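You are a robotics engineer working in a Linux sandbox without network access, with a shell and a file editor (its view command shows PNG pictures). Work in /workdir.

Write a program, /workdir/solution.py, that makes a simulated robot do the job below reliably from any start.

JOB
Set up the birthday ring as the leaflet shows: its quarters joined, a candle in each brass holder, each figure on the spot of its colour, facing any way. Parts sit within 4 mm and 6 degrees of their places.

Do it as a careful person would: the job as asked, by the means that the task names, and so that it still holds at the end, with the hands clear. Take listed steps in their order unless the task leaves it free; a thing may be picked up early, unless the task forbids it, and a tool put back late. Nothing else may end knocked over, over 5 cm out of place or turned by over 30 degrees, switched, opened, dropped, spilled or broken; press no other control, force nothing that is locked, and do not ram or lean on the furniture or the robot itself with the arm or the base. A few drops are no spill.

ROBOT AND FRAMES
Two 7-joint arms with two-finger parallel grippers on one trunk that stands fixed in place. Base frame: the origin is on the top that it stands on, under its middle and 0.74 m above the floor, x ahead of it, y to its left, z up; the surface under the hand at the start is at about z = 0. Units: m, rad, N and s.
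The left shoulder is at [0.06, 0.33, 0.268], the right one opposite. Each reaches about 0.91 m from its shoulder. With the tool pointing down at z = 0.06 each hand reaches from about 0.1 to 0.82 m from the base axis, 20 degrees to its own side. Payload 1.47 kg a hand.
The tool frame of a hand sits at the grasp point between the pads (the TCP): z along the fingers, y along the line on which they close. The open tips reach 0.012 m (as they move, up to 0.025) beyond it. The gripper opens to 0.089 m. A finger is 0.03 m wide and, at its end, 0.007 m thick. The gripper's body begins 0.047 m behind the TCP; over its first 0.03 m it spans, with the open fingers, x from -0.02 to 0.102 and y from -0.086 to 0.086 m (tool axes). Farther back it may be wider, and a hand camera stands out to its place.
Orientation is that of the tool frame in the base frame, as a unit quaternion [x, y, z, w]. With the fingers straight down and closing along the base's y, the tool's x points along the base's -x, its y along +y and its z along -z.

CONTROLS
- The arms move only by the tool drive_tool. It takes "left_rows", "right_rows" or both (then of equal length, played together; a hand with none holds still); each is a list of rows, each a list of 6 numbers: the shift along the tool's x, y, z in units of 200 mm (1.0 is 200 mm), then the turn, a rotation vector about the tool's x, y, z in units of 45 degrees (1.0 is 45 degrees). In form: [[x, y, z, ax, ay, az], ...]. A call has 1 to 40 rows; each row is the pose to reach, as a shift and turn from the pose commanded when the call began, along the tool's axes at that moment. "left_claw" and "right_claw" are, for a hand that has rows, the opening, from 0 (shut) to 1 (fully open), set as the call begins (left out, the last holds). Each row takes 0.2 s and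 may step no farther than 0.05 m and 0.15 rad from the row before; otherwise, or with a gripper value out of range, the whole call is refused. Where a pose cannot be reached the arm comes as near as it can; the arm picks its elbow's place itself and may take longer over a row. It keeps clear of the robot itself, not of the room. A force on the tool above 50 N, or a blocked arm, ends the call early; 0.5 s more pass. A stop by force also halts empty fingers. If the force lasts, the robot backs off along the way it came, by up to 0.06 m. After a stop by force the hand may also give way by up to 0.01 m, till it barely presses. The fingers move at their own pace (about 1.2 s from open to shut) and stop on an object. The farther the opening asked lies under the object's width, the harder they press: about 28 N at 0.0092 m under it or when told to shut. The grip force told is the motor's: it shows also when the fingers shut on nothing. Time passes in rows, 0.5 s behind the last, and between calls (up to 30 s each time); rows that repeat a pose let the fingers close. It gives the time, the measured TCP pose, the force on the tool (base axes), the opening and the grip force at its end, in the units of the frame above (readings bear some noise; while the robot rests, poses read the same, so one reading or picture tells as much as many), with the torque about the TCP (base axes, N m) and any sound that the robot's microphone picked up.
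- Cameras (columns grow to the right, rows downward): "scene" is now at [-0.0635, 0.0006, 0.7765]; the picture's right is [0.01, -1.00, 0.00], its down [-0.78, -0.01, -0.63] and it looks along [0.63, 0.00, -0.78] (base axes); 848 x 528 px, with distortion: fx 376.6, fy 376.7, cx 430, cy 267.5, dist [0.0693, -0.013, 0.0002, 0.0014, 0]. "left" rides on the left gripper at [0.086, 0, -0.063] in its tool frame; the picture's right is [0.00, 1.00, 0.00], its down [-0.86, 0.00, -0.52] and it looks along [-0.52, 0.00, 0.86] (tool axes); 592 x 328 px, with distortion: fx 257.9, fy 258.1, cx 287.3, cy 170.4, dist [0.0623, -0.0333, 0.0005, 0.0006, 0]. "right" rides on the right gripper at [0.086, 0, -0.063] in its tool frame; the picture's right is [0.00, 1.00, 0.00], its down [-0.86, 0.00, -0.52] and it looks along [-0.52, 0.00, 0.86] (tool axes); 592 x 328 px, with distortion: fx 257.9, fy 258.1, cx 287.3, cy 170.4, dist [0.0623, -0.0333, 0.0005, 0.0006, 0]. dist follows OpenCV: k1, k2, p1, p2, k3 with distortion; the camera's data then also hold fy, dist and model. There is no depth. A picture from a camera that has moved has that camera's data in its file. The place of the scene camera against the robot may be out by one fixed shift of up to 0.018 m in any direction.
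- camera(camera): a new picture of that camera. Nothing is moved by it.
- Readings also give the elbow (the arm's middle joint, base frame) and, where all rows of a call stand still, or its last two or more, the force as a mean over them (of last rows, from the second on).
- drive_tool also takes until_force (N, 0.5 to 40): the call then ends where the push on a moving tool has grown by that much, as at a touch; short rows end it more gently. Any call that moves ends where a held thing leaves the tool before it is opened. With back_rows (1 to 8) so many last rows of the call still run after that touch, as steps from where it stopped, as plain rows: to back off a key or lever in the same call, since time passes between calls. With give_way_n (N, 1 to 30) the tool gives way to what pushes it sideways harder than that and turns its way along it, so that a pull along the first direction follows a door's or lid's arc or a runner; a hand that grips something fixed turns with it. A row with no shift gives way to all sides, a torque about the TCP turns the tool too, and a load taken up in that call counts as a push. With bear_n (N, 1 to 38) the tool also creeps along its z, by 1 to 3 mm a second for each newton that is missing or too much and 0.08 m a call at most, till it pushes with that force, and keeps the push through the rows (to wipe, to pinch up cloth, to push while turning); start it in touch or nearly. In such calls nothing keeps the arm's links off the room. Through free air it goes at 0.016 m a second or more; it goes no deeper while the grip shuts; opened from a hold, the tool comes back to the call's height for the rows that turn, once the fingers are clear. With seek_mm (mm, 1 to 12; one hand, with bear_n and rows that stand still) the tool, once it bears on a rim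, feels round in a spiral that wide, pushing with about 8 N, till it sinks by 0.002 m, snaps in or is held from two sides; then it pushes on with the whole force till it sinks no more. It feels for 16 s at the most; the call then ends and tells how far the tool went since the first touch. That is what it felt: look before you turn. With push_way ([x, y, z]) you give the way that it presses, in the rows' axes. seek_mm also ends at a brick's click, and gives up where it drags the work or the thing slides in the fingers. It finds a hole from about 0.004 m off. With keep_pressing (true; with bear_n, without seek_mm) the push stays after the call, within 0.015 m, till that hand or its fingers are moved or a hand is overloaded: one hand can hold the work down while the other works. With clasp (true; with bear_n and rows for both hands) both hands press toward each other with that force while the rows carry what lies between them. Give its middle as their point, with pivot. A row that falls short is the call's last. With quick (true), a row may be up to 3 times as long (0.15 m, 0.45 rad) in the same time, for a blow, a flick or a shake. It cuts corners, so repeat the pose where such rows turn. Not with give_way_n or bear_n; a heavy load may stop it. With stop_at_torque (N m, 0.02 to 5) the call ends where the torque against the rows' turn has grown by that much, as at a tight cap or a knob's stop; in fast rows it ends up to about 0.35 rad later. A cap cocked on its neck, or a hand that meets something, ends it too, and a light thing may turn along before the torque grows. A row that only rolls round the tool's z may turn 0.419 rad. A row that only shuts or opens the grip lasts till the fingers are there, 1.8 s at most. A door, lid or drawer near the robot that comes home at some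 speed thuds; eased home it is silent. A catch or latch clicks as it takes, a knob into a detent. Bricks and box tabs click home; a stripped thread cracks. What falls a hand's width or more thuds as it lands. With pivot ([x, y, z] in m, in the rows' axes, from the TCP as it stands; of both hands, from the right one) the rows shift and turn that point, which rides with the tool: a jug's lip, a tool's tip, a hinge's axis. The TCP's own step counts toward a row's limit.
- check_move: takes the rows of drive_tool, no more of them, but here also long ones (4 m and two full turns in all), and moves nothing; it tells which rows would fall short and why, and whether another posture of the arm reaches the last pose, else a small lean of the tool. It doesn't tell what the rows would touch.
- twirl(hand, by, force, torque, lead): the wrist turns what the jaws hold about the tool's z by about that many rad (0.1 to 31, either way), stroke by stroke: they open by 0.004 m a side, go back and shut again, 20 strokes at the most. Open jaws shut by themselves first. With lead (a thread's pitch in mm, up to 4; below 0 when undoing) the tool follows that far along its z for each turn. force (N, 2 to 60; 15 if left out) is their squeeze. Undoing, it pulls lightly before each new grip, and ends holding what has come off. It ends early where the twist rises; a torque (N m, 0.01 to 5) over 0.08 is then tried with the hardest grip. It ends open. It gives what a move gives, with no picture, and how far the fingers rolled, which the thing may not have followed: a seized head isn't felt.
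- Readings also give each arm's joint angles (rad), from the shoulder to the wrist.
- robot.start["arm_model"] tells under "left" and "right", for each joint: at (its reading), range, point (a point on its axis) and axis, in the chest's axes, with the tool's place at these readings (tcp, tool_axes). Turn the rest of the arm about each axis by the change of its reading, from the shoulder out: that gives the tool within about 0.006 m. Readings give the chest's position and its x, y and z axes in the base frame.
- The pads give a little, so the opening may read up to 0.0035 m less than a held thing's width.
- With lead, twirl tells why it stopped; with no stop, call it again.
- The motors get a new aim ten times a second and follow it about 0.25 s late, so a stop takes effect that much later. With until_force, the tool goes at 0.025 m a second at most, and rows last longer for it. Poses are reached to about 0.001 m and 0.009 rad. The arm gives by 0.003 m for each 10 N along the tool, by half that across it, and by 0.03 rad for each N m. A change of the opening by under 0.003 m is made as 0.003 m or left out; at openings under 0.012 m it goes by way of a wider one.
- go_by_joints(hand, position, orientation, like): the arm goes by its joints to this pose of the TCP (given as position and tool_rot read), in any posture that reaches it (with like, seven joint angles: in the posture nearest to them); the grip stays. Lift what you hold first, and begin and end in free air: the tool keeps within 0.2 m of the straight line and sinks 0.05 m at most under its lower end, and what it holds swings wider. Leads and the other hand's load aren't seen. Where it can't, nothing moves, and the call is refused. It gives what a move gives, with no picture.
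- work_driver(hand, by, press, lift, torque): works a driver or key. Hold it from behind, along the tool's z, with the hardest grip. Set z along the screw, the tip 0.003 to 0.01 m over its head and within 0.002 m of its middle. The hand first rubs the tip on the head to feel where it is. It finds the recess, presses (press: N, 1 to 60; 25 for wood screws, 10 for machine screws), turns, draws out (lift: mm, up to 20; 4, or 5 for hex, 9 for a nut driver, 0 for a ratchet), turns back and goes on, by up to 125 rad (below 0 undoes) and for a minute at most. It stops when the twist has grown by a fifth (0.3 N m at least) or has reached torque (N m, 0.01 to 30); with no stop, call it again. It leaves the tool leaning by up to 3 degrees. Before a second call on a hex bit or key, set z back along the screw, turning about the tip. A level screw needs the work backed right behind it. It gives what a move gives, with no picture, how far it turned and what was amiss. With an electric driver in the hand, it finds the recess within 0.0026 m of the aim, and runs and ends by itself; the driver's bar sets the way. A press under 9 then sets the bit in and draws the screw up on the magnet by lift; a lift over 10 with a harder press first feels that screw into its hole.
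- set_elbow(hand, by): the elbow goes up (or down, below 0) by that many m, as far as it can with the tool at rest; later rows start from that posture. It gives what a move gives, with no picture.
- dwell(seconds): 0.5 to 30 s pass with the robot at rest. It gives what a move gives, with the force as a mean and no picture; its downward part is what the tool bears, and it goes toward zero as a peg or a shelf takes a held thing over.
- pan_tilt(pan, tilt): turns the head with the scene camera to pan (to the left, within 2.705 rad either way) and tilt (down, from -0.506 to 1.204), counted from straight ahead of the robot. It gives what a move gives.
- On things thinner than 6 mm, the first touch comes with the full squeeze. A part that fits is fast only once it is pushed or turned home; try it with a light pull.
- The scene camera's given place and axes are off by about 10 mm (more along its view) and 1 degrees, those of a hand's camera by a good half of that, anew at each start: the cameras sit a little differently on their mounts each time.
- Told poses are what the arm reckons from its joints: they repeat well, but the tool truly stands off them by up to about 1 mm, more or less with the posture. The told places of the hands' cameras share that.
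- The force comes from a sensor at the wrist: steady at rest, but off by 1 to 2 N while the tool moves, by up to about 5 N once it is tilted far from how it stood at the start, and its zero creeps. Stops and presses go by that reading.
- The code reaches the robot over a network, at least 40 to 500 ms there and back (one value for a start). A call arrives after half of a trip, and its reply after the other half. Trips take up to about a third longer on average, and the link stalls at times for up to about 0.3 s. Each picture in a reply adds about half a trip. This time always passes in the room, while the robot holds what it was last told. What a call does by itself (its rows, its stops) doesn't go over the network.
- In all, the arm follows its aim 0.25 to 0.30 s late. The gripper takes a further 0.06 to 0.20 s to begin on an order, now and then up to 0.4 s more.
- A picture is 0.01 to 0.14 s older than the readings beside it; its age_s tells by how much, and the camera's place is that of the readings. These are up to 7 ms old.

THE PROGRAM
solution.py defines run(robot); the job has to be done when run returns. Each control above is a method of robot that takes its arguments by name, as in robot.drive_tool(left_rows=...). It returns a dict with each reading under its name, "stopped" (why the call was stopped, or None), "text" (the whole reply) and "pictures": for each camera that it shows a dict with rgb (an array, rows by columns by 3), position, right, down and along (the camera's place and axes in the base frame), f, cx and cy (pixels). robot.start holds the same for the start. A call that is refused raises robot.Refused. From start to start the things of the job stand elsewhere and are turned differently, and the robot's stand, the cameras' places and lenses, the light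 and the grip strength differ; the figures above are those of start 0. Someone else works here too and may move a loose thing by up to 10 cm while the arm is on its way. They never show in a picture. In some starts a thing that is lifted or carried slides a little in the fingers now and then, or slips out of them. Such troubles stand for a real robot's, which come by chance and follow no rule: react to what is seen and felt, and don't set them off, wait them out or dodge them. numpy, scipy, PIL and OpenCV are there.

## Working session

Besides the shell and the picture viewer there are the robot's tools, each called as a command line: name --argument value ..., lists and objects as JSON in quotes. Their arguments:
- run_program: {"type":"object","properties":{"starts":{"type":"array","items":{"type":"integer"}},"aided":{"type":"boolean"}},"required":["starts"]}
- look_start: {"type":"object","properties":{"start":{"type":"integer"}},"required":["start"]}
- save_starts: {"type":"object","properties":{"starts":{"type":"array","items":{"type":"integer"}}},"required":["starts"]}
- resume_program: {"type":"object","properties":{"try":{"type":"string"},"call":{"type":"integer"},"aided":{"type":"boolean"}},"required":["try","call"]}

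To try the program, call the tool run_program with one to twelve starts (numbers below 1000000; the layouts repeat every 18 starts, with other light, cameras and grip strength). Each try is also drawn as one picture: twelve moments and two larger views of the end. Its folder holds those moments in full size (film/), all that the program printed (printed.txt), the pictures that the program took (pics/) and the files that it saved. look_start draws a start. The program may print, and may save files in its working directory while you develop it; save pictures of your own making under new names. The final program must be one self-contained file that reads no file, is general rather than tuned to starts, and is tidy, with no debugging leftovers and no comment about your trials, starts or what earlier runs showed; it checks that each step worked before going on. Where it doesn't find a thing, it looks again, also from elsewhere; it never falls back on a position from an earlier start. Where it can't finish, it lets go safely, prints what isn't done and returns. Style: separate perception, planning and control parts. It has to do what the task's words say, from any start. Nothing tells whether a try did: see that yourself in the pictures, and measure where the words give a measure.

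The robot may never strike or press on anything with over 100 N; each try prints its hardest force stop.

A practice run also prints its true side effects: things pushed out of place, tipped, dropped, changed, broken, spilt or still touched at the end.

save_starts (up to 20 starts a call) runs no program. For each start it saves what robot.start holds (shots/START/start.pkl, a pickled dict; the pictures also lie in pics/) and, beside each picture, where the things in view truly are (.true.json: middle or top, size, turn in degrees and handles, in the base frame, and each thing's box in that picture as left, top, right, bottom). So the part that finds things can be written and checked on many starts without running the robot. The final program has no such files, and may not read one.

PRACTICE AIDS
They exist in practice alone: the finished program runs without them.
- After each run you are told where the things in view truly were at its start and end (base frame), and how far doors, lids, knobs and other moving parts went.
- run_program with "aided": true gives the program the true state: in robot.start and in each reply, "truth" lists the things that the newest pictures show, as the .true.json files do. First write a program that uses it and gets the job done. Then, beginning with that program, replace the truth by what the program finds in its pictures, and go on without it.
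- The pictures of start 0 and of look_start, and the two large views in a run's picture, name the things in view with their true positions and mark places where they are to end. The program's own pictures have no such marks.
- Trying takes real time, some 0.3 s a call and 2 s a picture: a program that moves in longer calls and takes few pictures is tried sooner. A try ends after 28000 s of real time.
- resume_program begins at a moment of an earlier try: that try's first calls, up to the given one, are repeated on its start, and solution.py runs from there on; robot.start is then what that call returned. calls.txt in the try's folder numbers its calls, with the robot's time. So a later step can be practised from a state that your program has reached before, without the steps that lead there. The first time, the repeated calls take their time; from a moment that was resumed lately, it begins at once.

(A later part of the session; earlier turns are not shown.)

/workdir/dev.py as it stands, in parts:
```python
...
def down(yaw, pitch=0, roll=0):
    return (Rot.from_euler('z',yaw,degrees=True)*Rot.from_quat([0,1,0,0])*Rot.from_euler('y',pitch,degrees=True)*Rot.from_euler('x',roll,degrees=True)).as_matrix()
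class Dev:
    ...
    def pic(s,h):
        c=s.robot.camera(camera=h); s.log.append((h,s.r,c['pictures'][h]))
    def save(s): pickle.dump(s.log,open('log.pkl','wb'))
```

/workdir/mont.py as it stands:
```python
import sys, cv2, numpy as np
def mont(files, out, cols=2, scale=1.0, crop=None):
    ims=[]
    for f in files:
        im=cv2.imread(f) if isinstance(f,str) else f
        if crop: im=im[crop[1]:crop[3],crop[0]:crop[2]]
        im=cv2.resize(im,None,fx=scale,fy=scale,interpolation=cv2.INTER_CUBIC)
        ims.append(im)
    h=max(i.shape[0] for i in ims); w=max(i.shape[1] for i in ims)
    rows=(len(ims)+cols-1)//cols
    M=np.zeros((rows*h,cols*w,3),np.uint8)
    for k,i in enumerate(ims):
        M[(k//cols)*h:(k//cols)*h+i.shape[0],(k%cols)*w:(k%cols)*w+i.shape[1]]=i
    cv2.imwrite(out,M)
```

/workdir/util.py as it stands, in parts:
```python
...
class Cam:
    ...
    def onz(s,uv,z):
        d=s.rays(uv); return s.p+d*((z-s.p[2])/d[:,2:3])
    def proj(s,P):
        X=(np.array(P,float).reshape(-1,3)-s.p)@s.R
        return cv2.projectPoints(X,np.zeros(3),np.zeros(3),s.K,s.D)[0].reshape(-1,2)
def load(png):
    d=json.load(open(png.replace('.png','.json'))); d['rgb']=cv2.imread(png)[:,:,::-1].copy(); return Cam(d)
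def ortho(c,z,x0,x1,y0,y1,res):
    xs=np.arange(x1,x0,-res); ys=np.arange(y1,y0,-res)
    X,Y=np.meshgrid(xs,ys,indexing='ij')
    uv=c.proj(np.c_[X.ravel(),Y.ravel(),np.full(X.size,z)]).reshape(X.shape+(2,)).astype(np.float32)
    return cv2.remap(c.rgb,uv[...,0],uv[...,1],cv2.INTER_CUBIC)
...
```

View /workdir/v/a.png

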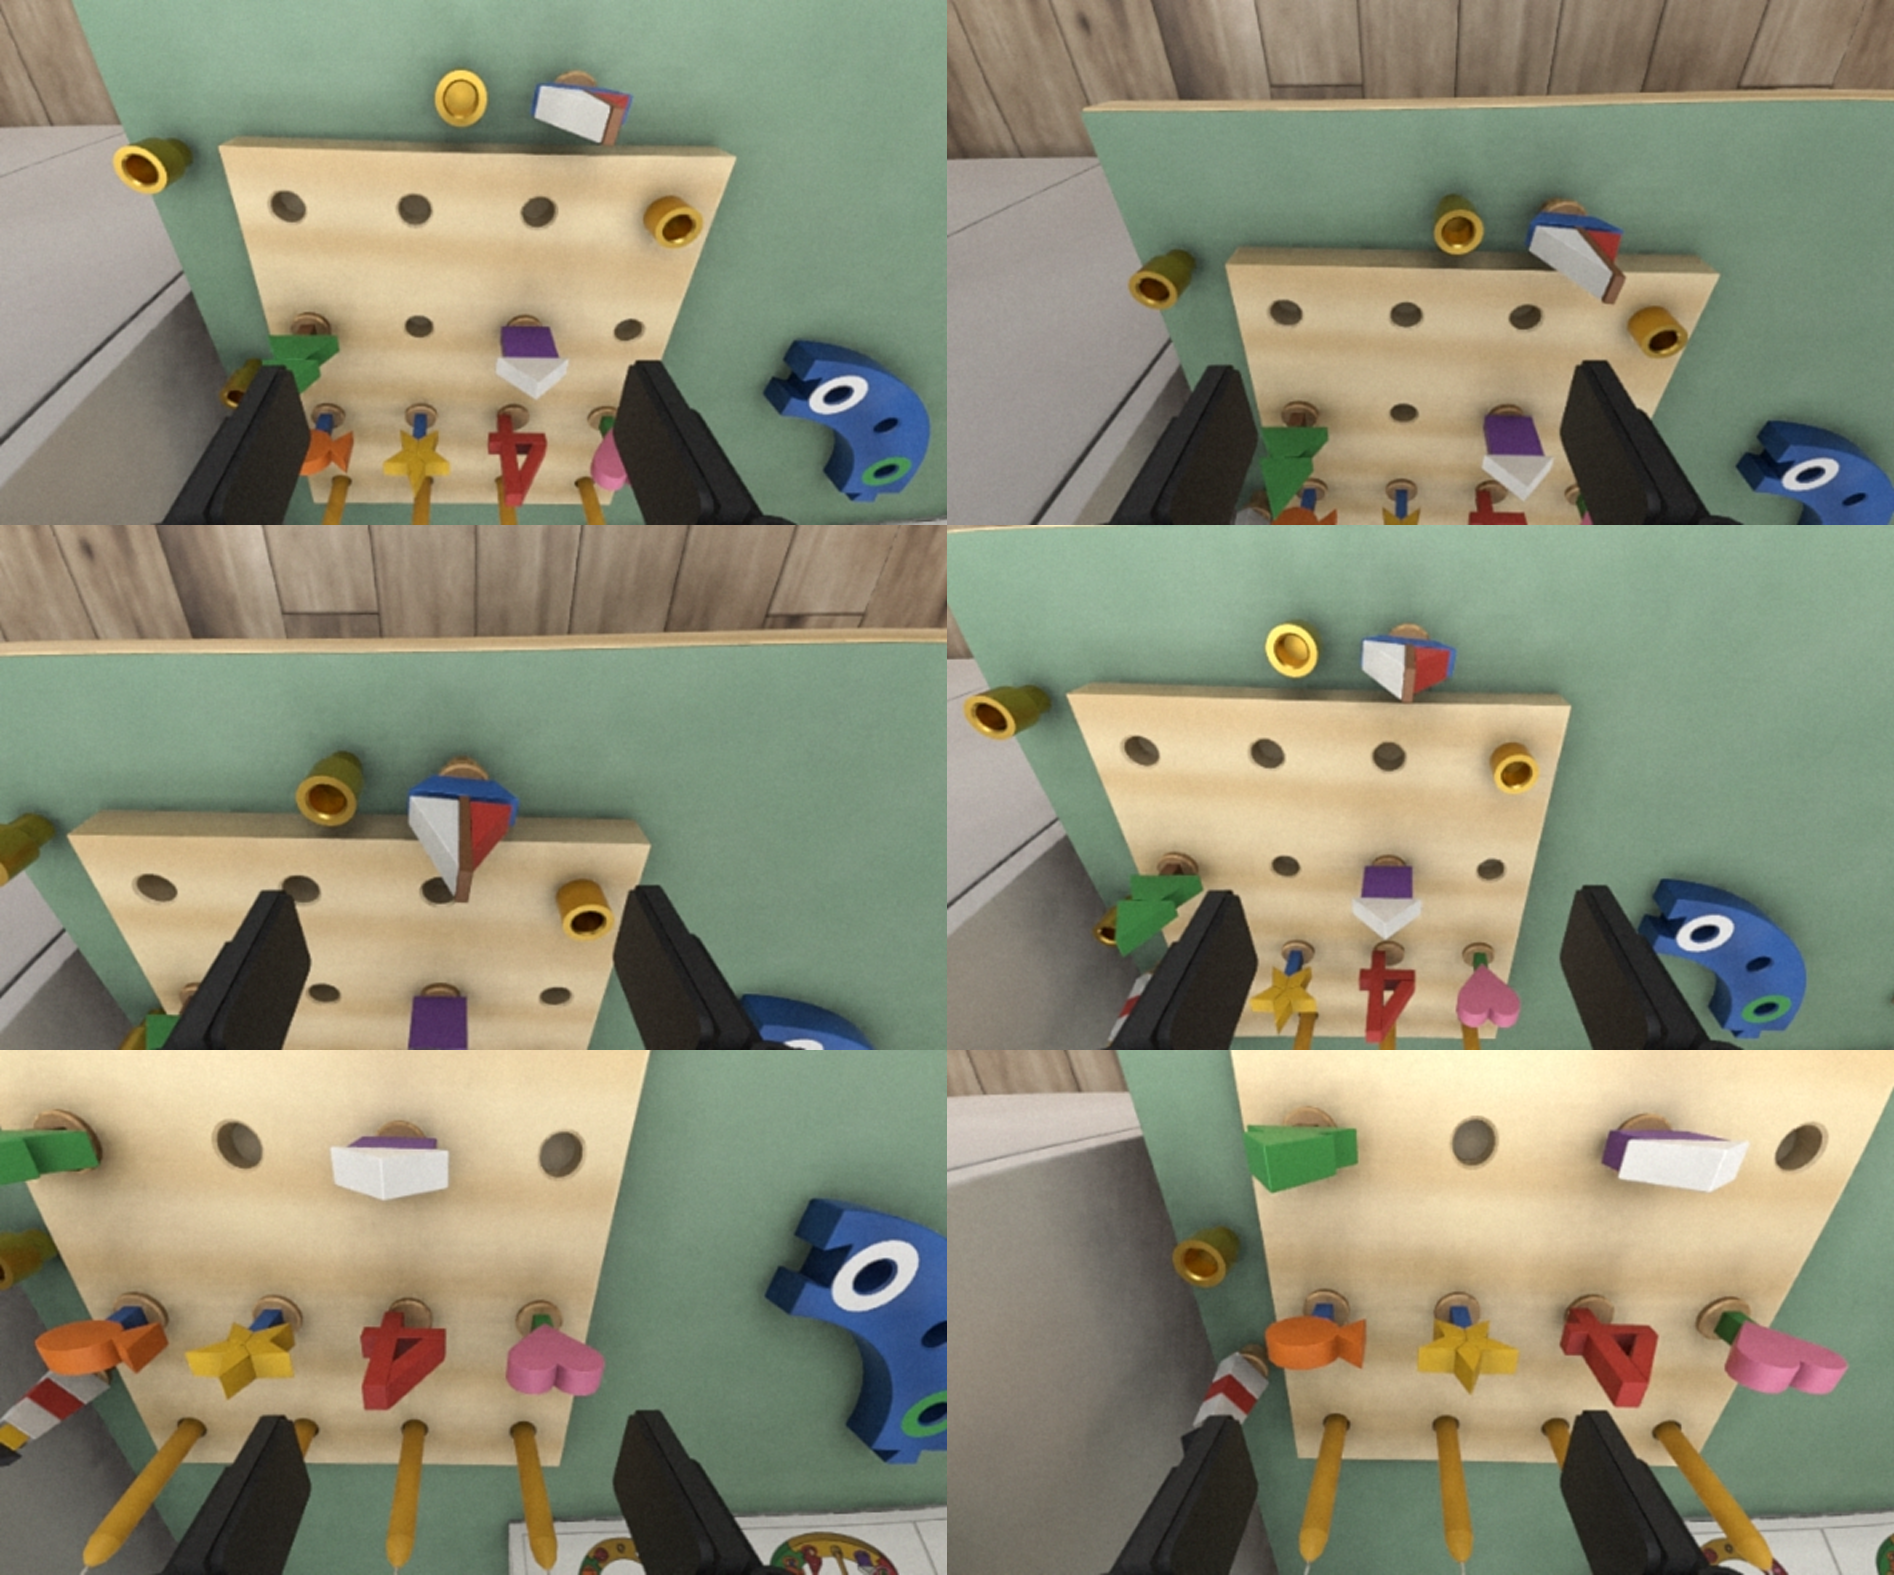

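```bash
cd /workdir; cat dev.py > solution.py; cat >> solution.py <<'E'
def run(robot):
    D=Dev(robot); m=D.move
    m('left',[0.42,0.28,0.32],down(80))
    m('left',[0.45,0.30,0.28],down(180))
    # right calibration views
    m('right',[0.45,-0.05,0.25],down(-90))
    m('right',[0.49,0.0,0.16],down(-180),pic=True)
    m('right',[0.53,0.0,0.09],down(-180),pic=True)
    m('right',[0.49,0.03,0.10],down(-90),pic=True)
    m('right',[0.47,0.02,0.13],down(-20),pic=True)
    m('right',[0.49,0.0,0.17],down(-90,25),pic=True)
    m('right',[0.49,0.0,0.13],down(-180,30),pic=True)
    m('right',[0.49,-0.03,0.11],down(-260),pic=True)
    m('right',[0.49,-0.03,0.15],down(-200,0,20),pic=True)
    m('right',[0.58,-0.27,0.16],down(-180,20),pic=True)
    m('right',[0.50,-0.27,0.10],down(-180,10),pic=True)
    m('right',[0.58,-0.27,0.12],down(-270),pic=True)
    m('right',[0.45,-0.33,0.28],down(-270))
    # left calibration views
    m('left',[0.49,0.05,0.25],down(180),pic=True)
    m('left',[0.53,0.0,0.09],down(180),pic=True)
    m('left',[0.49,-0.03,0.10],down(90),pic=True)
    m('left',[0.47,0.0,0.13],down(20),pic=True)
    m('left',[0.49,0.0,0.17],down(90,25),pic=True)
    m('left',[0.49,0.0,0.13],down(180,30),pic=True)
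    m('left',[0.49,0.03,0.13],down(260),pic=True)
    m('left',[0.49,0.03,0.15],down(200,0,-20),pic=True)
    # counter
    m('left',[0.50,0.20,0.20],down(120))
    m('left',[0.50,0.30,0.17],down(90,-25),pic=True)
    m('left',[0.60,0.30,0.25],down(90,-15),pic=True)
    m('left',[0.42,0.30,0.28],down(90,-15),pic=True)
    m('left',[0.66,0.33,0.14],down(130,-10),pic=True)
    # gripper
    m('left',[0.55,0.2,0.2],down(180))
    m('left',[0.55,0.02,0.13],down(180))
    m('right',[0.55,-0.14,0.25],down(-270,-59),pic=True)
    m('left',[0.55,0.02,0.13],down(90),pic=False); D.pic('right')
    for cl in (0.6,0.3,0.0):
        m('left',[0.55,0.02,0.13],down(90),claw=cl); D.pic('right')
    m('left',[0.55,0.02,0.13],down(180),claw=0.3); D.pic('right')
    m('left',[0.55,-0.05,0.17],down(180),claw=0.3); D.pic('right')
    m('left',[0.55,0.02,0.13],down(270),claw=0.3); D.pic('right')
    m('left',[0.55,0.1,0.17],down(180),claw=0.4)
    m('right',[0.62,-0.14,0.25],down(-270,-55))
    m('right',[0.62,-0.06,0.105],down(-270,-50))
    def show(x,y,z,dz,cl):
        m('left',[x,y,0.17],down(88),claw=cl)
        m('left',[x,y,z],down(88))
        m('left',[x,y,z],down(88),claw=0)
        m('left',[x,y,0.17],down(88),pic=True)
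        m('right',[0.62,-0.14,0.105],down(-270,-50))
        m('left',[0.62,0.02,0.17],down(178))
        m('left',[0.62,0.02,z-dz+0.004],down(178))
        m('left',[0.62,0.02,z-dz-0.003],down(178),until_force=3)
        p,R=D.st['left']
        m('left',p,R,claw=cl)
        m('left',[0.62,0.02,0.16],down(178))
        m('left',[0.60,0.16,0.17],down(178))
        m('right',[0.62,-0.02,0.105],down(-270,-50),pic=True)
        m('right',[0.62,-0.14,0.105],down(-270,-50))
        m('left',[0.62,0.02,0.17],down(178))
        m('left',[0.62,0.02,z-dz],down(178))
        m('left',[0.62,0.02,z-dz],down(178),claw=0)
        m('left',[0.62,0.02,0.17],down(178))
        m('left',[x,y,0.17],down(88))
        m('left',[x,y,z+0.02],down(88))
        m('left',[x,y,z-0.002],down(88),until_force=5)
        p,R=D.st['left']
        m('left',p,R,claw=cl)
        m('left',[x,y,0.17],down(88))
    show(0.657,0.177,0.048,0.006,0.42)
    for x,y in [(0.585,0.242),(0.509,0.182),(0.511,0.244),(0.5135,0.306),(0.516,0.368),(0.590,0.366)]:
        show(x,y,0.06,0.006,0.35)
    show(0.435,0.185,0.085,0.005,0.35)
    D.save()
E
```

```text
(no output)
```

run_program --starts '[0]'

```text
start 0: the program ran to its end; ended at 481 s after 264 calls; force stops 0; side effects: none; picture: runs/006_start0/film.png
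truly, at the start (base frame, m): blue ring quarter middle [0.49, -0.002, 0.01], turned -138.0 degrees; green ring quarter middle [0.677, -0.265, 0.019], turned 94.0 degrees; yellow ring quarter middle [0.482, -0.277, 0.019], turned 94.0 degrees; red ring quarter middle [0.579, -0.271, 0.019], turned 94.0 degrees; brass candle holder middle [0.657, 0.177, 0.021], turned 88.0 degrees; beeswax candle middle [0.435, 0.185, 0.05], turned 88.0 degrees; brass candle holder middle [0.714, 0.277, 0.015], turned -156.0 degrees; beeswax candle middle [0.437, 0.247, 0.05], turned 88.0 degrees; brass candle holder middle [0.544, 0.416, 0.015], turned 75.0 degrees; beeswax candle middle [0.44, 0.309, 0.05], turned 88.0 degrees; brass candle holder middle [0.686, 0.417, 0.015], turned -70.0 degrees; beeswax candle middle [0.442, 0.371, 0.05], turned 88.0 degrees; wooden number four middle [0.511, 0.244, 0.042], turned 88.0 degrees; wooden sailing boat middle [0.711, 0.228, 0.036], turned 83.0 degrees; wooden fish middle [0.516, 0.368, 0.032], turned 88.0 degrees; wooden lighthouse middle [0.478, 0.415, 0.038], turned -149.0 degrees
truly, at the end (base frame, m): blue ring quarter middle [0.49, -0.002, 0.01], turned -138.0 degrees; green ring quarter middle [0.677, -0.265, 0.019], turned 94.0 degrees; yellow ring quarter middle [0.482, -0.277, 0.019], turned 94.0 degrees; red ring quarter middle [0.579, -0.271, 0.019], turned 94.0 degrees; brass candle holder middle [0.656, 0.176, 0.02], turned 88.0 degrees; beeswax candle middle [0.435, 0.186, 0.05], turned 88.0 degrees; brass candle holder middle [0.714, 0.277, 0.015], turned -156.0 degrees; beeswax candle middle [0.437, 0.247, 0.05], turned 88.0 degrees; brass candle holder middle [0.544, 0.416, 0.015], turned 75.0 degrees; beeswax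 candle middle [0.439, 0.309, 0.05], turned 88.0 degrees; brass candle holder middle [0.686, 0.417, 0.015], turned -70.0 degrees; beeswax candle middle [0.442, 0.371, 0.05], turned 88.0 degrees; wooden number four middle [0.51, 0.245, 0.042], turned 88.0 degrees; wooden sailing boat middle [0.711, 0.228, 0.036], turned 83.0 degrees; wooden fish middle [0.516, 0.368, 0.032], turned 88.0 degrees; wooden lighthouse middle [0.478, 0.415, 0.038], turned -149.0 degrees
2379, 0.449] 0.012 [-0.1, -0.7, 1.0] stopped in row 1 (left hand): the force on the tool changed by as much as was asked; the commanded pose now lies on the row's line, as far along as the tool got
left [0.619 0.02  0.079] [0.6186, 0.0199, 0.0791] [0.354, 0.744, 0.211, 1.422, -0.173, 0.995, 0.562] [0.2783, 0.2379, 0.449] 0.0307 [0.0, -0.7, 0.8] None
left [0.62 0.02 0.16] [0.6203, 0.0202, 0.1598] [0.354, 0.66, 0.218, 1.323, -0.148, 1.176, 0.553] [0.262, 0.2429, 0.4679] 0.0307 [0.0, -0.7, 0.4] None
left [0.6  0.16 0.17] [0.5987, 0.1599, 0.1698] [0.136, 0.372, 0.192, 1.735, -0.075, 1.04, 0.321] [0.2119, 0.2989, 0.5219] 0.0307 [0.1, -0.4, 0.4] None
right [ 0.62  -0.02   0.105] [0.6196, -0.0206, 0.1058] [0.478, 0.641, -0.246, 1.703, 1.29, 1.028, 1.014] [0.2578, -0.242, 0.473] 0.0888 [-1.4, 0.2, -0.3] None
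right [ 0.62  -0.14   0.105] [0.6195, -0.14, 0.1056] [0.335, 0.599, -0.34, 1.773, 1.218, 1.194, 0.888] [0.2601, -0.2789, 0.4819] 0.0888 [-1.8, -0.2, -0.7] None
left [0.62 0.02 0.17] [0.62, 0.0204, 0.1696] [0.354, 0.648, 0.216, 1.312, -0.136, 1.192, 0.546] [0.26, 0.2441, 0.4709] 0.0307 [0.2, -0.4, 0.7] None
left [0.62 0.02 0.08] [0.6208, 0.0202, 0.081] [0.358, 0.744, 0.199, 1.415, -0.155, 0.995, 0.557] [0.2779, 0.2381, 0.4491] 0.0307 [-0.1, -0.4, 0.7] None
left [0.62 0.02 0.08] [0.6208, 0.0202, 0.0808] [0.358, 0.744, 0.199, 1.415, -0.155, 0.995, 0.557] [0.2779, 0.2381, 0.4491] 0.012 [-0.1, -0.4, 0.7] None
left [0.62 0.02 0.17] [0.6199, 0.0208, 0.17] [0.358, 0.648, 0.209, 1.312, -0.131, 1.196, 0.541] [0.2601, 0.2429, 0.4711] 0.012 [0.1, -0.5, 0.1] None
left [0.435 0.185 0.17 ] [0.4344, 0.1843, 0.1697] [0.045, -0.161, 0.318, 2.382, 0.066, 0.911, -1.279] [0.062, 0.314, 0.5651] 0.012 [-0.2, -0.7, 0.6] None
left [0.435 0.185 0.105] [0.4346, 0.1843, 0.1046] [0.045, -0.028, 0.325, 2.463, 0.017, 0.705, -1.241] [0.1011, 0.3109, 0.562] 0.012 [-0.4, -0.4, 0.3] None
left [0.435 0.185 0.083] [0.435, 0.1839, 0.0974] [0.047, -0.009, 0.325, 2.468, 0.009, 0.681, -1.232] [0.107, 0.3111, 0.5611] 0.012 [0.0, -0.5, 0.4] stopped in row 1 (left hand): the force on the tool changed by as much as was asked; the commanded pose now lies on the row's line, as far along as the tool got
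left [0.435 0.184 0.097] [0.4349, 0.1839, 0.0973] [0.047, -0.009, 0.325, 2.468, 0.009, 0.681, -1.232] [0.107, 0.3111, 0.5611] 0.0307 [0.0, -0.4, 0.7] None
left [0.435 0.185 0.17 ] [0.4346, 0.1851, 0.17] [0.052, -0.161, 0.309, 2.384, 0.065, 0.909, -1.288] [0.062, 0.3139, 0.5649] 0.0307 [-0.1, -0.3, 0.6] None
```

```bash
cd /workdir; d=runs/006_start0; grep -n "stopped" $d/printed.txt | cut -c1-200 | awk '{print $1,$2,$3,$4,$5,$6,$7,$8, $(NF-17),$(NF-16),$(NF-15),$(NF-14),$(NF-13),$(NF-12),$(NF-11),$(NF-10),$(NF-9),$(NF-8),$(NF-7),$(NF-6)}'; python3 -c "
from mont import *
import pickle
L=pickle.load(open('$d/log.pkl','rb'))
print(len(L),[(i,h[0],r['left_finger_gap']) for i,(h,r,p) in enumerate(L)])
I=[p['rgb'][:,:,::-1].copy() for h,r,p in L]
mont(I[19:31],'v/a.png',3,1.05)
mont(I[32::2],'v/b.png',4,1.6,(140,0,440,328))"
```

```text
49:left [0.62 0.02 0.039] [0.62, 0.0197, 0.041] [0.538, 0.2061, 0.436] 0.0209 [0.5, -0.6, 0.8] stopped in row 1 (left hand):
61:left [0.657 0.177 0.046] [0.6563, 0.1768, 0.0479] [0.129, -1.269] [0.2869, 0.2932, 0.457] 0.0209 [0.3, -0.4, 0.6] stopped in row 1
71:left [0.62 0.02 0.051] [0.6201, 0.0204, 0.0541] [0.473, [0.275, 0.218, 0.4412] 0.0115 [-0.2, -0.7, 0.7] stopped in row 1 (left
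83:left [0.585 0.242 0.058] [0.5852, 0.2429, 0.0693] [-0.021, [0.2281, 0.323, 0.514] 0.0115 [-0.2, 0.0, 0.4] stopped in row 1 (left
93:left [0.62 0.02 0.051] [0.6194, 0.0195, 0.0549] [0.421, [0.2781, 0.2261, 0.441] 0.0115 [0.2, -0.6, 0.3] stopped in row 1 (left
105:left [0.509 0.182 0.058] [0.5092, 0.1814, 0.0597] [0.054, -1.192] [0.1909, 0.309, 0.5349] 0.0115 [0.4, -0.6, 0.7] stopped in row 1
115:left [0.62 0.02 0.051] [0.6194, 0.0196, 0.0538] [0.415, [0.2799, 0.2261, 0.44] 0.0115 [-0.3, -0.4, 0.7] stopped in row 1 (left
127:left [0.511 0.244 0.058] [0.5097, 0.2441, 0.0597] [-0.024, -1.349] [0.18, 0.3222, 0.5401] 0.0115 [0.1, -0.5, 0.5] stopped in row 1
137:left [0.62 0.02 0.051] [0.6203, 0.0193, 0.0538] [0.415, 0.527] [0.2799, 0.2259, 0.4401] 0.012 [-0.5, -0.3, 1.0] stopped in row 1
159:left [0.62 0.02 0.051] [0.6203, 0.0201, 0.0544] [0.417, [0.279, 0.2261, 0.441] 0.0115 [0.2, -0.1, 0.8] stopped in row 1 (left
181:left [0.62 0.02 0.051] [0.6199, 0.0197, 0.0542] [0.466, [0.275, 0.2179, 0.44] 0.0115 [-0.1, -0.3, 1.0] stopped in row 1 (left
193:left [0.59 0.366 0.058] [0.5888, 0.3664, 0.0599] [-0.192, -1.625] [0.228, 0.3561, 0.512] 0.0115 [0.6, -0.6, 0.9] stopped in row 1
203:left [0.62 0.02 0.077] [0.6186, 0.02, 0.0791] [0.353, [0.2783, 0.2379, 0.449] 0.012 [-0.1, -0.7, 1.0] stopped in row 1 (left
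215:left [0.435 0.185 0.083] [0.435, 0.1839, 0.0974] [0.047, [0.107, 0.3111, 0.5611] 0.012 [0.0, -0.5, 0.4] stopped in row 1 (left
47 [(0, 'r', 0.0888), (1, 'r', 0.0888), (2, 'r', 0.0888), (3, 'r', 0.0888), (4, 'r', 0.0888), (5, 'r', 0.0888), (6, 'r', 0.0888), (7, 'r', 0.0888), (8, 'r', 0.0888), (9, 'r', 0.0888), (10, 'r', 0.0888), (11, 'l', 0.0888), (12, 'l', 0.0888), (13, 'l', 0.0888), (14, 'l', 0.0888), (15, 'l', 0.0888), (16, 'l', 0.0888), (17, 'l', 0.0888), (18, 'l', 0.0888), (19, 'l', 0.0888), (20, 'l', 0.0888), (21, 'l', 0.0888), (22, 'l', 0.0888), (23, 'r', 0.0888), (24, 'r', 0.0888), (25, 'r', 0.0528), (26, 'r', 0.0269), (27, 'r', 0.0), (28, 'r', 0.0269), (29, 'r', 0.0269), (30, 'r', 0.0269), (31, 'l', 0.0209), (32, 'r', 0.0367), (33, 'l', 0.0115), (34, 'r', 0.0307), (35, 'l', 0.0115), (36, 'r', 0.0307), (37, 'l', 0.0115), (38, 'r', 0.0307), (39, 'l', 0.012), (40, 'r', 0.0312), (41, 'l', 0.0115), (42, 'r', 0.0307), (43, 'l', 0.0115), (44, 'r', 0.0307), (45, 'l', 0.012), (46, 'r', 0.0307)]
```

View /workdir/v/a.png

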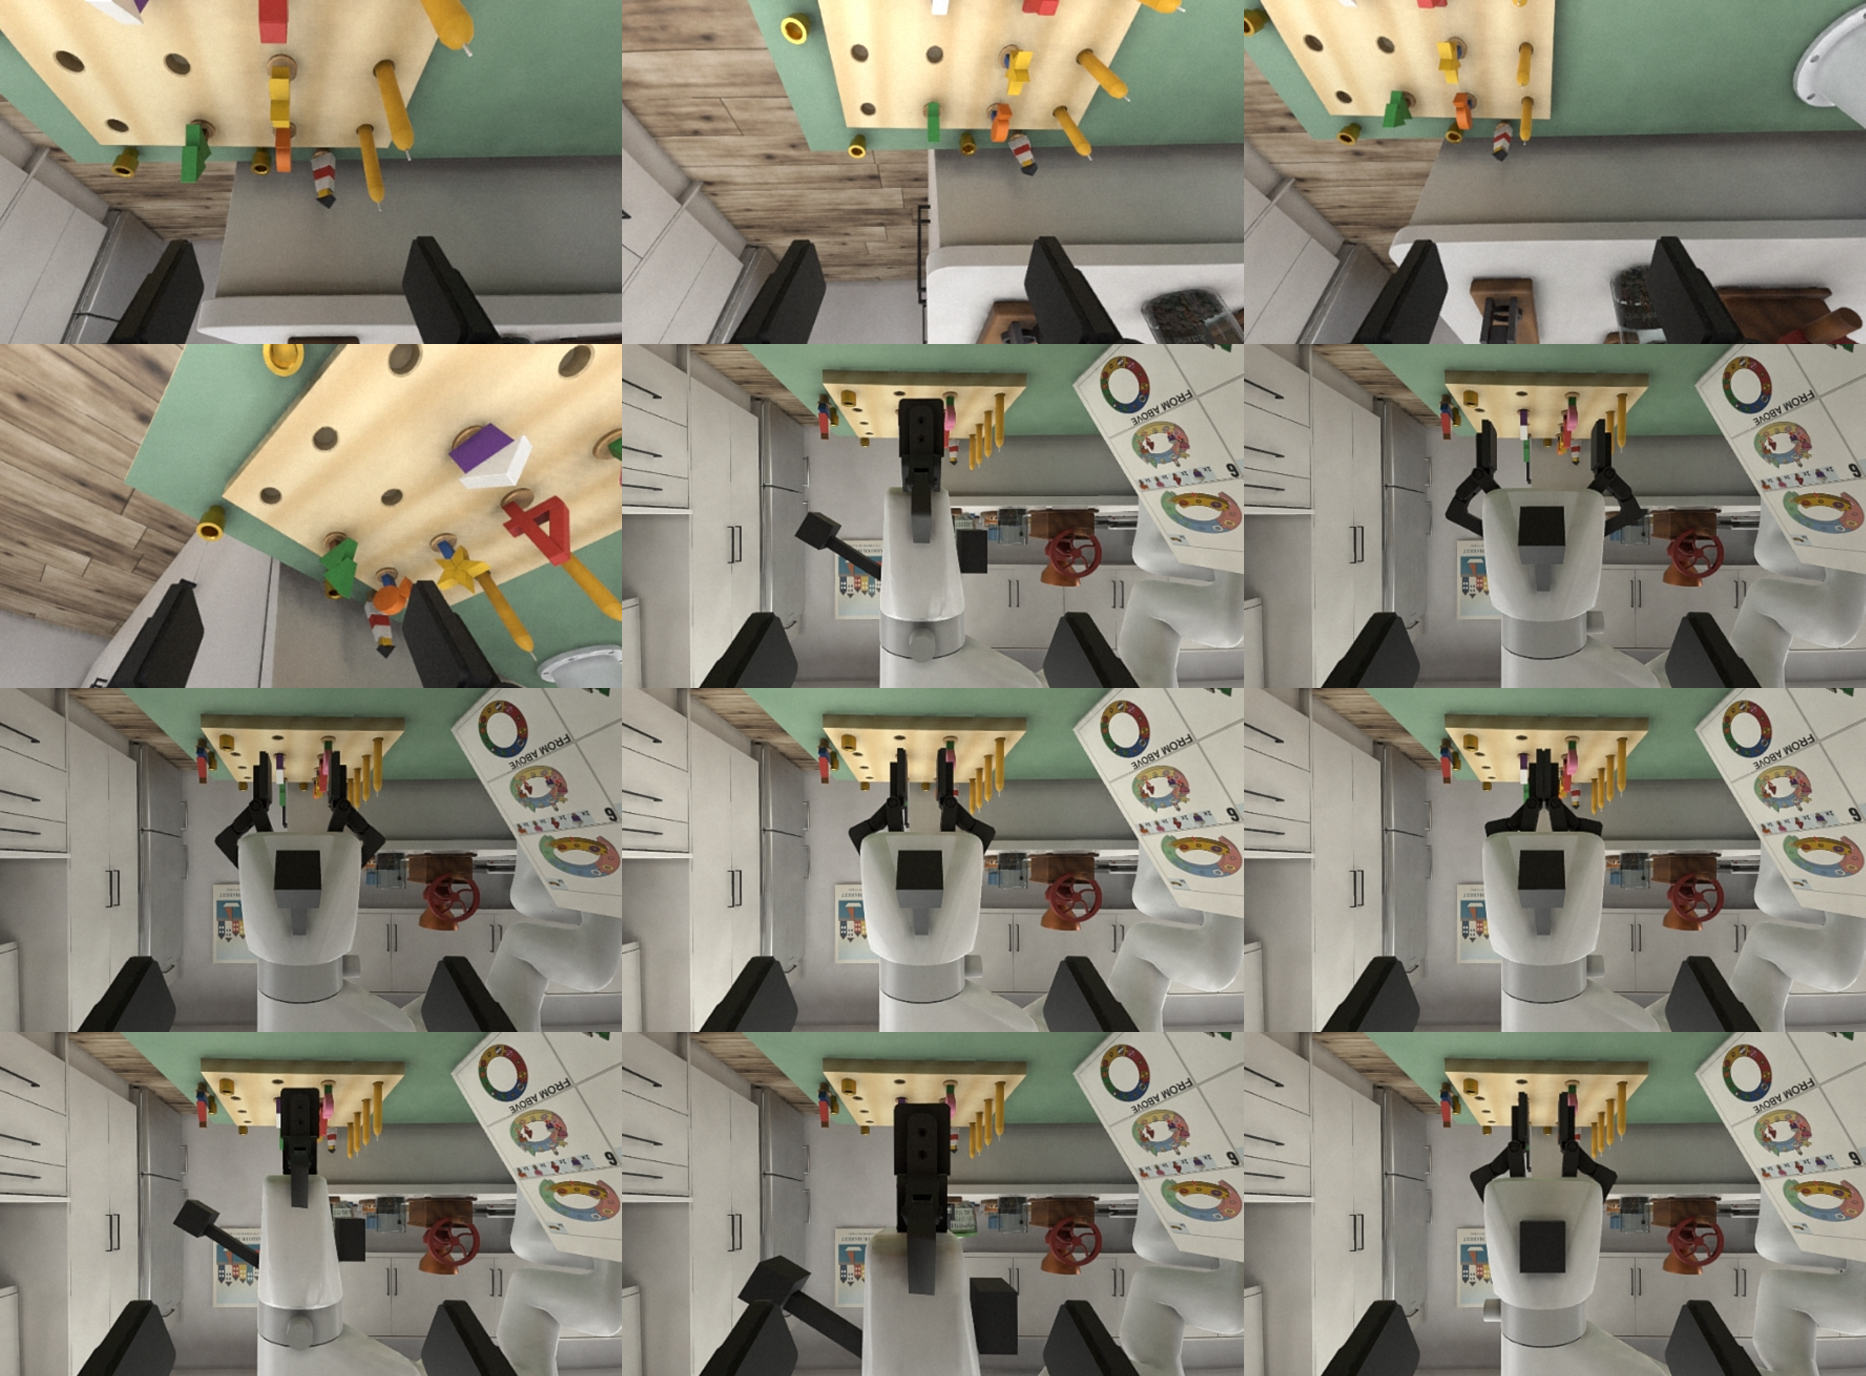

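View /workdir/v/b.png

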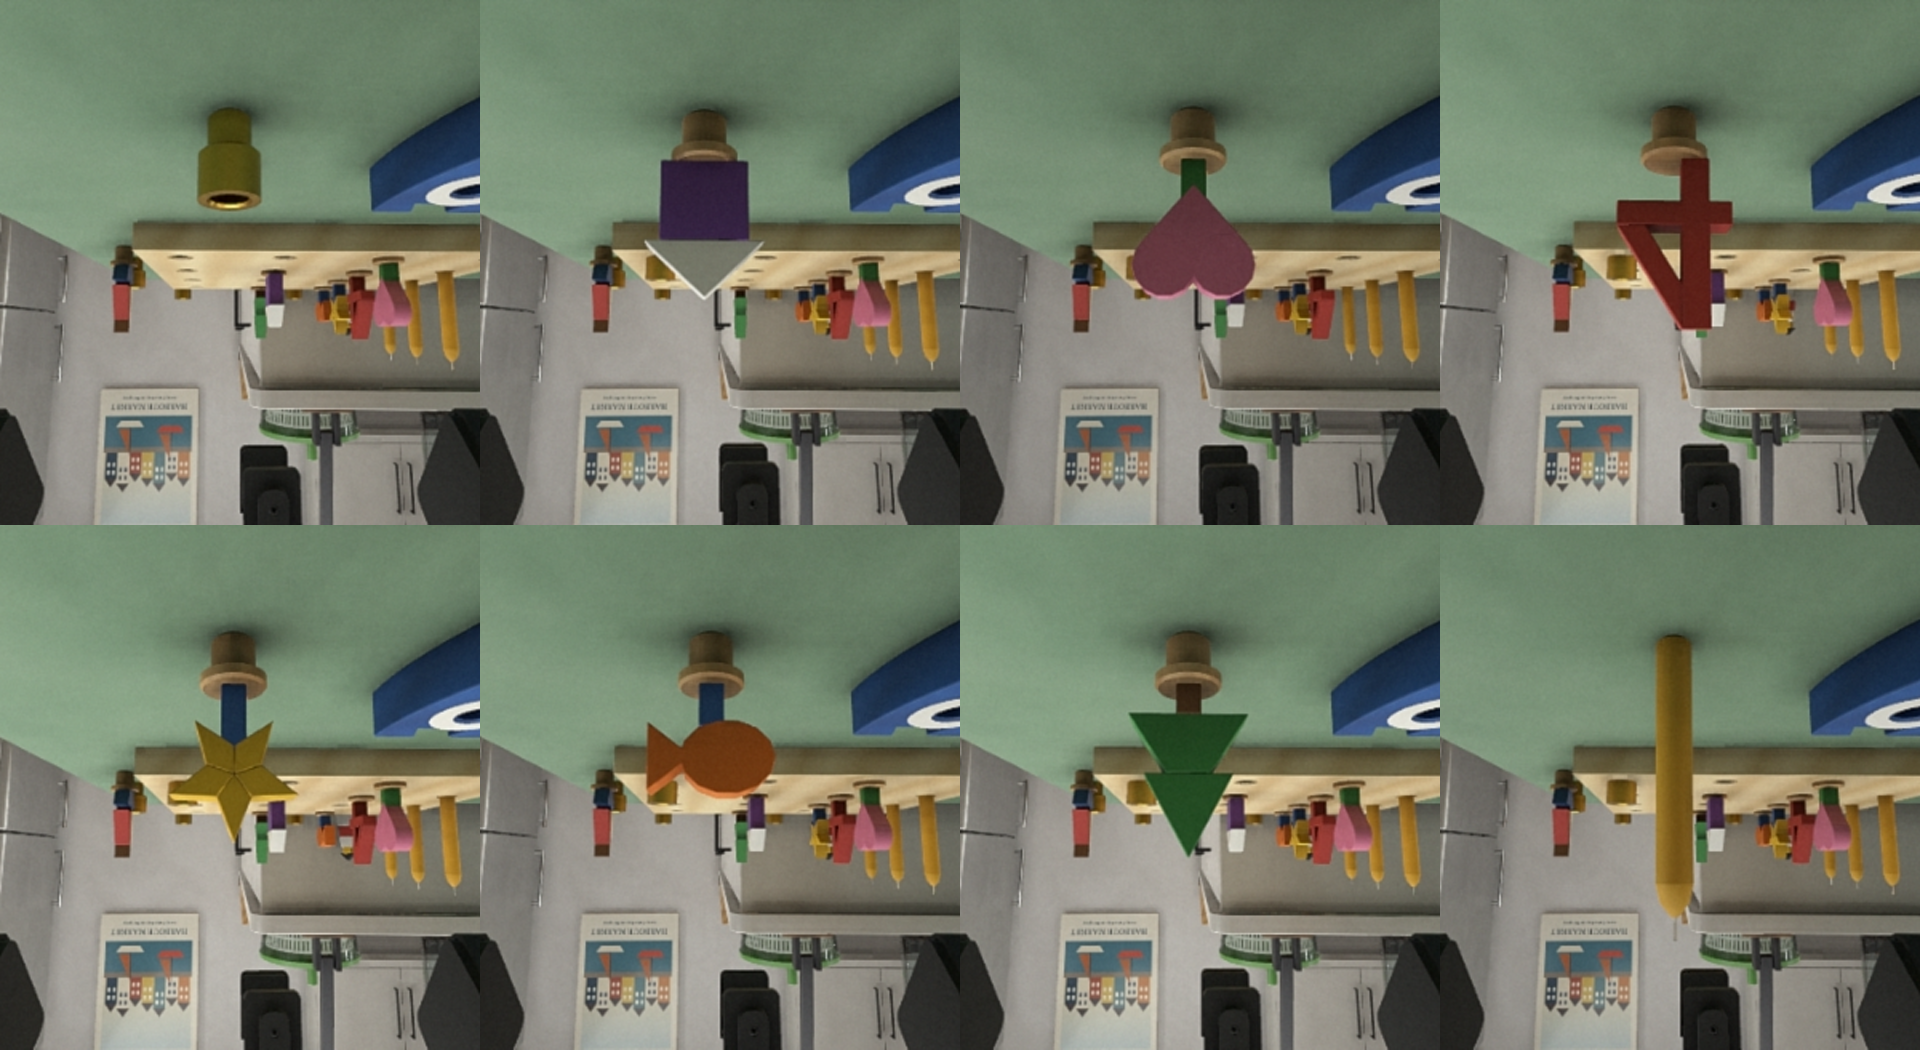

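```bash
cd /workdir; cat > cal0.py <<'E'
from util import *
from scipy.optimize import least_squares
from scipy.ndimage import map_coordinates
L=pickle.load(open('runs/006_start0/log.pkl','rb'))
def cam(i,x=None):
    c=Cam(L[i][2])
    if x is not None:
        c.p=c.p+c.R@x[:3]; c.R=c.R@Rot.from_rotvec(x[3:6]).as_matrix()
    return c
def ring_pts(c,cen,r):
    a=np.linspace(0,2*np.pi,48,endpoint=False); d=np.c_[np.cos(a),np.sin(a),0*a]
    s=np.linspace(-0.003,0.003,61)
    P=cen+d[:,None]*(r+s)[None,:,None]
    uv=c.proj(P).reshape(48,61,2)
    im=cv2.GaussianBlur(c.rgb.astype(np.float32),(0,0),0.6)
    v=np.stack([map_coordinates(im[...,k],[uv[...,1],uv[...,0]],order=3) for k in range(3)],-1)
    g=np.linalg.norm(np.gradient(v,axis=1),axis=2); k=g.argmax(1)
    q=uv[np.arange(48),k]
    ok=(q[:,0]>3)&(q[:,0]<588)&(q[:,1]>3)&(q[:,1]<324)&(v.min(1).max(1)>45)
    return q[ok]
def blob(c,kind,near):
    o=ortho(c,0.02,near[0]-.03,near[0]+.03,near[1]-.03,near[1]+.03,0.0005).astype(int)
    m=(o.min(2)>150) if kind=='w' else (o[...,1]>1.35*o[...,0])&(o[...,1]>1.3*o[...,2])
    ys,xs=np.nonzero(m)
    return np.array([near[0]+.03-ys.mean()*.0005,near[1]+.03-xs.mean()*.0005,0.02])
if __name__=='__main__':
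    c=cam(0); o=ortho(c,0.02,0.38,0.60,-0.1,0.1,0.0004); cv2.imwrite('v/a.png',o[:,:,::-1])
    X={}
    for h,ids in (('right',range(0,8)),('left',range(11,19))):
        obs=[]
        for i in ids:
            c=cam(i)
            for j,(k,n) in enumerate((('w',(0.535,0.035)),('g',(0.458,-0.037)))):
                cen=blob(c,k,n); q=ring_pts(c,cen,0.015)
                if len(q)>30: obs.append((i,j,q,cen))
        p0=np.r_[np.zeros(6),np.mean([o[3] for o in obs if o[1]==0],0),np.mean([o[3] for o in obs if o[1]==1],0),0.015,0.015]
        def res(p):
            return np.concatenate([(np.linalg.norm(cam(i,p[:6]).onz(q,p[8+3*j])-p[6+3*j:9+3*j],axis=1)-p[12+j])*1e3 for i,j,q,_ in obs])
        r=least_squares(res,p0,loss='soft_l1',f_scale=0.2,x_scale=1e-3)
        print(h,len(obs),r.x,np.median(abs(r.fun)),np.linalg.norm(r.x[6:9]-r.x[9:12]))
        p=r.x; X[h]=p[:6]
        for i,j,q,_ in obs:
            P=cam(i,p[:6]).onz(q,p[8+3*j])[:,:2]
            f=least_squares(lambda y:np.linalg.norm(P-y[:2],axis=1)-y[2],np.r_[p[6+3*j:8+3*j],.015],loss='soft_l1',f_scale=2e-4).x
            print('  ',i,j,np.round((f-np.r_[p[6+3*j:8+3*j],0])*1e3,2))
    pickle.dump(X,open('cal0.pkl','wb'))
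E
python3 cal0.py
```

```text
right 16 [ 0.001  -0.0056  0.0144 -0.0106  0.0039  0.0004  0.529   0.0365  0.0196  0.4476 -0.0365  0.0193  0.0166  0.0163] 0.2894406979752559 0.10930746539777352
   0 0 [ 0.14 -0.31 16.73]
   0 1 [-0.5   0.17 16.44]
   1 0 [-0.03  0.22 16.12]
   1 1 [ 4.61  0.55 11.98]
   2 0 [ 0.05 -0.02 16.32]
   2 1 [ 3.63  0.85 13.52]
   3 0 [-0.01  0.07 16.7 ]
   3 1 [-0.63 -0.04 16.59]
   4 0 [ 0.31  0.23 16.96]
   4 1 [ 0.05  0.04 16.66]
   5 0 [-0.42 -0.07 16.77]
   5 1 [ 3.86 -0.46 12.83]
   6 0 [ 0.23 -0.06 16.48]
   6 1 [ 0.14  0.07 16.42]
   7 0 [-0.15  0.21 16.69]
   7 1 [ 3.06  0.2  13.95]
left 16 [ 0.0018 -0.0004 -0.0083  0.0004 -0.0059  0.0193  0.5307  0.0368  0.0184  0.4484 -0.0357  0.0184  0.0171  0.0169] 0.09670534041456708 0.10969818877089962
   11 0 [-0.05  0.12 17.11]
   11 1 [-0.05  0.04 16.95]
   12 0 [-0.03  0.19 17.06]
   12 1 [-0.14  0.05 16.93]
   13 0 [-0.02 -0.12 17.02]
   13 1 [ 0.03 -0.   16.91]
   14 0 [ 0.16  0.16 17.11]
   14 1 [ 0.06  0.08 16.92]
   15 0 [ 0.02 -0.08 17.1 ]
   15 1 [ 0.02 -0.18 16.92]
   16 0 [-0.11 -0.24 17.07]
   16 1 [-0.14 -0.14 16.92]
   17 0 [ 0.   -0.01 17.08]
   17 1 [ 0.    0.09 16.94]
   18 0 [ 0.06  0.01 17.07]
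   18 1 [ 0.25  0.05 16.91]
```

```bash
cd /workdir; cat > cal1.py <<'E'
from cal0 import *
X=pickle.load(open('cal0.pkl','rb'))
X['right']=np.zeros(6)
out={}
for h,ids in (('right',range(0,8)),('left',range(11,19))):
    p=np.r_[X[h],0.5305,0.0367,0.02,0.4483,-0.036,0.02,0.017,0.017,0]
    for it in range(3):
        obs=[]
        for i in ids:
            c=cam(i,p[:6])
            for j,k in enumerate('wg'):
                cen=blob(c,k,p[6+3*j:8+3*j]) if it==0 else p[6+3*j:9+3*j]; q=ring_pts(c,cen,0.017)
                if len(q)>30: obs.append((i,j,q,cen))
        for mode in (['free','f','z'] if it==2 else ['z']):
            def res(p):
                o=[]
                for i,j,q,_ in obs:
                    c=cam(i,p[:6]); c.K[[0,1],[0,1]]*=1+p[14]
                    o.append((np.linalg.norm(c.onz(q,p[8+3*j])-p[6+3*j:9+3*j],axis=1)-p[12+j])*1e3)
                o.append([p[14]*(1e5 if mode!='f' else 0)])
                if mode=='z': o.append([(p[8]-.02)*1e6,(p[11]-.02)*1e6])
                return np.concatenate(o)
            r=least_squares(res,p,x_scale=1e-3,loss='soft_l1',f_scale=0.3); p=r.x
            if it==2: print(h,mode,len(obs),r.x*1e3,np.median(abs(r.fun)),np.linalg.norm(r.x[6:9]-r.x[9:12]))
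            if mode=='free': out[h]=p[:6].copy()
pickle.dump(out,open('cal1.pkl','wb'))
E
python3 cal1.py
```

```text
right free 16 [  2.0535  -5.6612  14.4083 -10.4388  -1.2988   3.8984 529.1487  36.414   19.4674 446.6663 -36.2684  19.5991  17.0668  16.9704  -0.    ] 0.1265381777368138 0.10993684515109158
right f 16 [  2.0348  -5.5915  15.4655 -10.0193  -1.1938   3.7748 529.1656  36.4209  19.4518 446.6627 -36.2953  19.578   17.0673  16.9792  -6.004 ] 0.11647184549397338 0.10997452881512872
right z 16 [  2.0412  -5.115   14.2264  -8.9166  -1.3692   3.0136 529.0426  36.3554  20.     446.746  -36.2835  20.      17.0333  16.9397  -0.    ] 0.1361425995401594 0.1097685604547054
left free 16 [  1.8163  -0.4239  -8.2352   0.4128  -5.7953  19.3384 530.7108  36.7472  18.3474 448.3773 -35.705   18.4599  17.0726  16.9215  -0.    ] 0.09655092301592838 0.1096729155217236
left f 16 [  1.8964  -0.5196  -7.5781   0.1108  -6.1814  19.4218 530.7402  36.7463  18.3064 448.3712 -35.7159  18.419   17.0756  16.9274  -3.0977] 0.09397380034551622 0.10970613955448062
left z 16 [  2.3196   1.4087  -8.4443   4.8613  -7.8467  22.2987 530.5264  36.4992  20.     448.5305 -35.1942  20.      16.9662  16.8015   0.    ] 0.13065472145081491 0.10891869747427178
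```

```bash
cd /workdir; cat > meas.py <<'E'
from cal0 import *
X=pickle.load(open('cal1.pkl','rb'))
def C(i): return cam(i,X[L[i][0]])
def plane(c,o,ex,ey,xr,yr,s,grid=5,gain=1.0):
    # mm grid picture of a plane; s px per mm
    xs=np.arange(xr[0],xr[1],1/s); ys=np.arange(yr[1],yr[0],-1/s)
    A,B=np.meshgrid(xs,ys)
    P=np.array(o)+A[...,None]*np.array(ex)*1e-3+B[...,None]*np.array(ey)*1e-3
    uv=c.proj(P).reshape(A.shape+(2,)).astype(np.float32)
    im=cv2.remap(c.rgb,uv[...,0],uv[...,1],cv2.INTER_CUBIC)[:,:,::-1]
    im=np.clip(255*(im/255.)**(1/gain),0,255).astype(np.uint8).copy(); g=im.copy()
    for x in range(int(np.ceil(xr[0]/grid))*grid,int(xr[1]),grid):
        u=int(round((x-xr[0])*s)); cv2.line(g,(u,0),(u,g.shape[0]),(255,255,255) if x%(2*grid) else (255,255,0),1)
        if x%(2*grid)==0: cv2.putText(im,str(x),(u-8,12),0,0.4,(0,0,255),1);cv2.putText(g,str(x),(u-8,12),0,0.4,(0,0,255),1)
    for y in range(int(np.ceil(yr[0]/grid))*grid,int(yr[1]),grid):
        v=int(round((yr[1]-y)*s)); cv2.line(g,(0,v),(g.shape[1],v),(255,255,255) if y%(2*grid) else (255,255,0),1)
        if y%(2*grid)==0: cv2.putText(im,str(y),(0,v+4),0,0.4,(0,0,255),1);cv2.putText(g,str(y),(0,v+4),0,0.4,(0,0,255),1)
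    return cv2.addWeighted(im,0.7,g,0.3,0)
E
python3 - <<'E'
from meas import *
from mont import mont
ims=[plane(C(i),(0.6186,0.0196-(0.006 if 33<i<45 else 0),0),(1,0,0),(0,0,1),(-25,25),(-5,80 if i!=46 else 100),9 if i!=46 else 7.2,gain=1.3) for i in range(32,47,2)]
mont(ims,'v/a.png',4,1)
w=np.array([0.52915,0.0364,0.0195]);g=np.array([0.44667,-0.0363,0.0196])
m=(w+g)/2; e=(w-g)/np.linalg.norm(w-g); n=np.array([e[1],-e[0],0]); cen=m-n*0.11*np.cos(np.pi/6)
print(cen,n)
a=np.arctan2(n[1],n[0])
def ax(t): return np.array([np.cos(t),np.sin(t),0])
ims=[plane(C(3),cen,ax(a-np.pi/4),ax(a+np.pi/4),(78,142),(-22,50),9,gain=1.3),plane(C(1),cen,ax(a+np.pi/4),ax(a+3*np.pi/4),(78,142),(-50,22),9,gain=1.3),plane(C(6),cen,ax(a),ax(a+np.pi/2),(78,142),(-36,36),9,gain=1.3)]
mont(ims,'v/b.png',3,1)
E
```

```text
[0.4249 0.0715 0.0195] [ 0.6612 -0.7502  0.    ]
```

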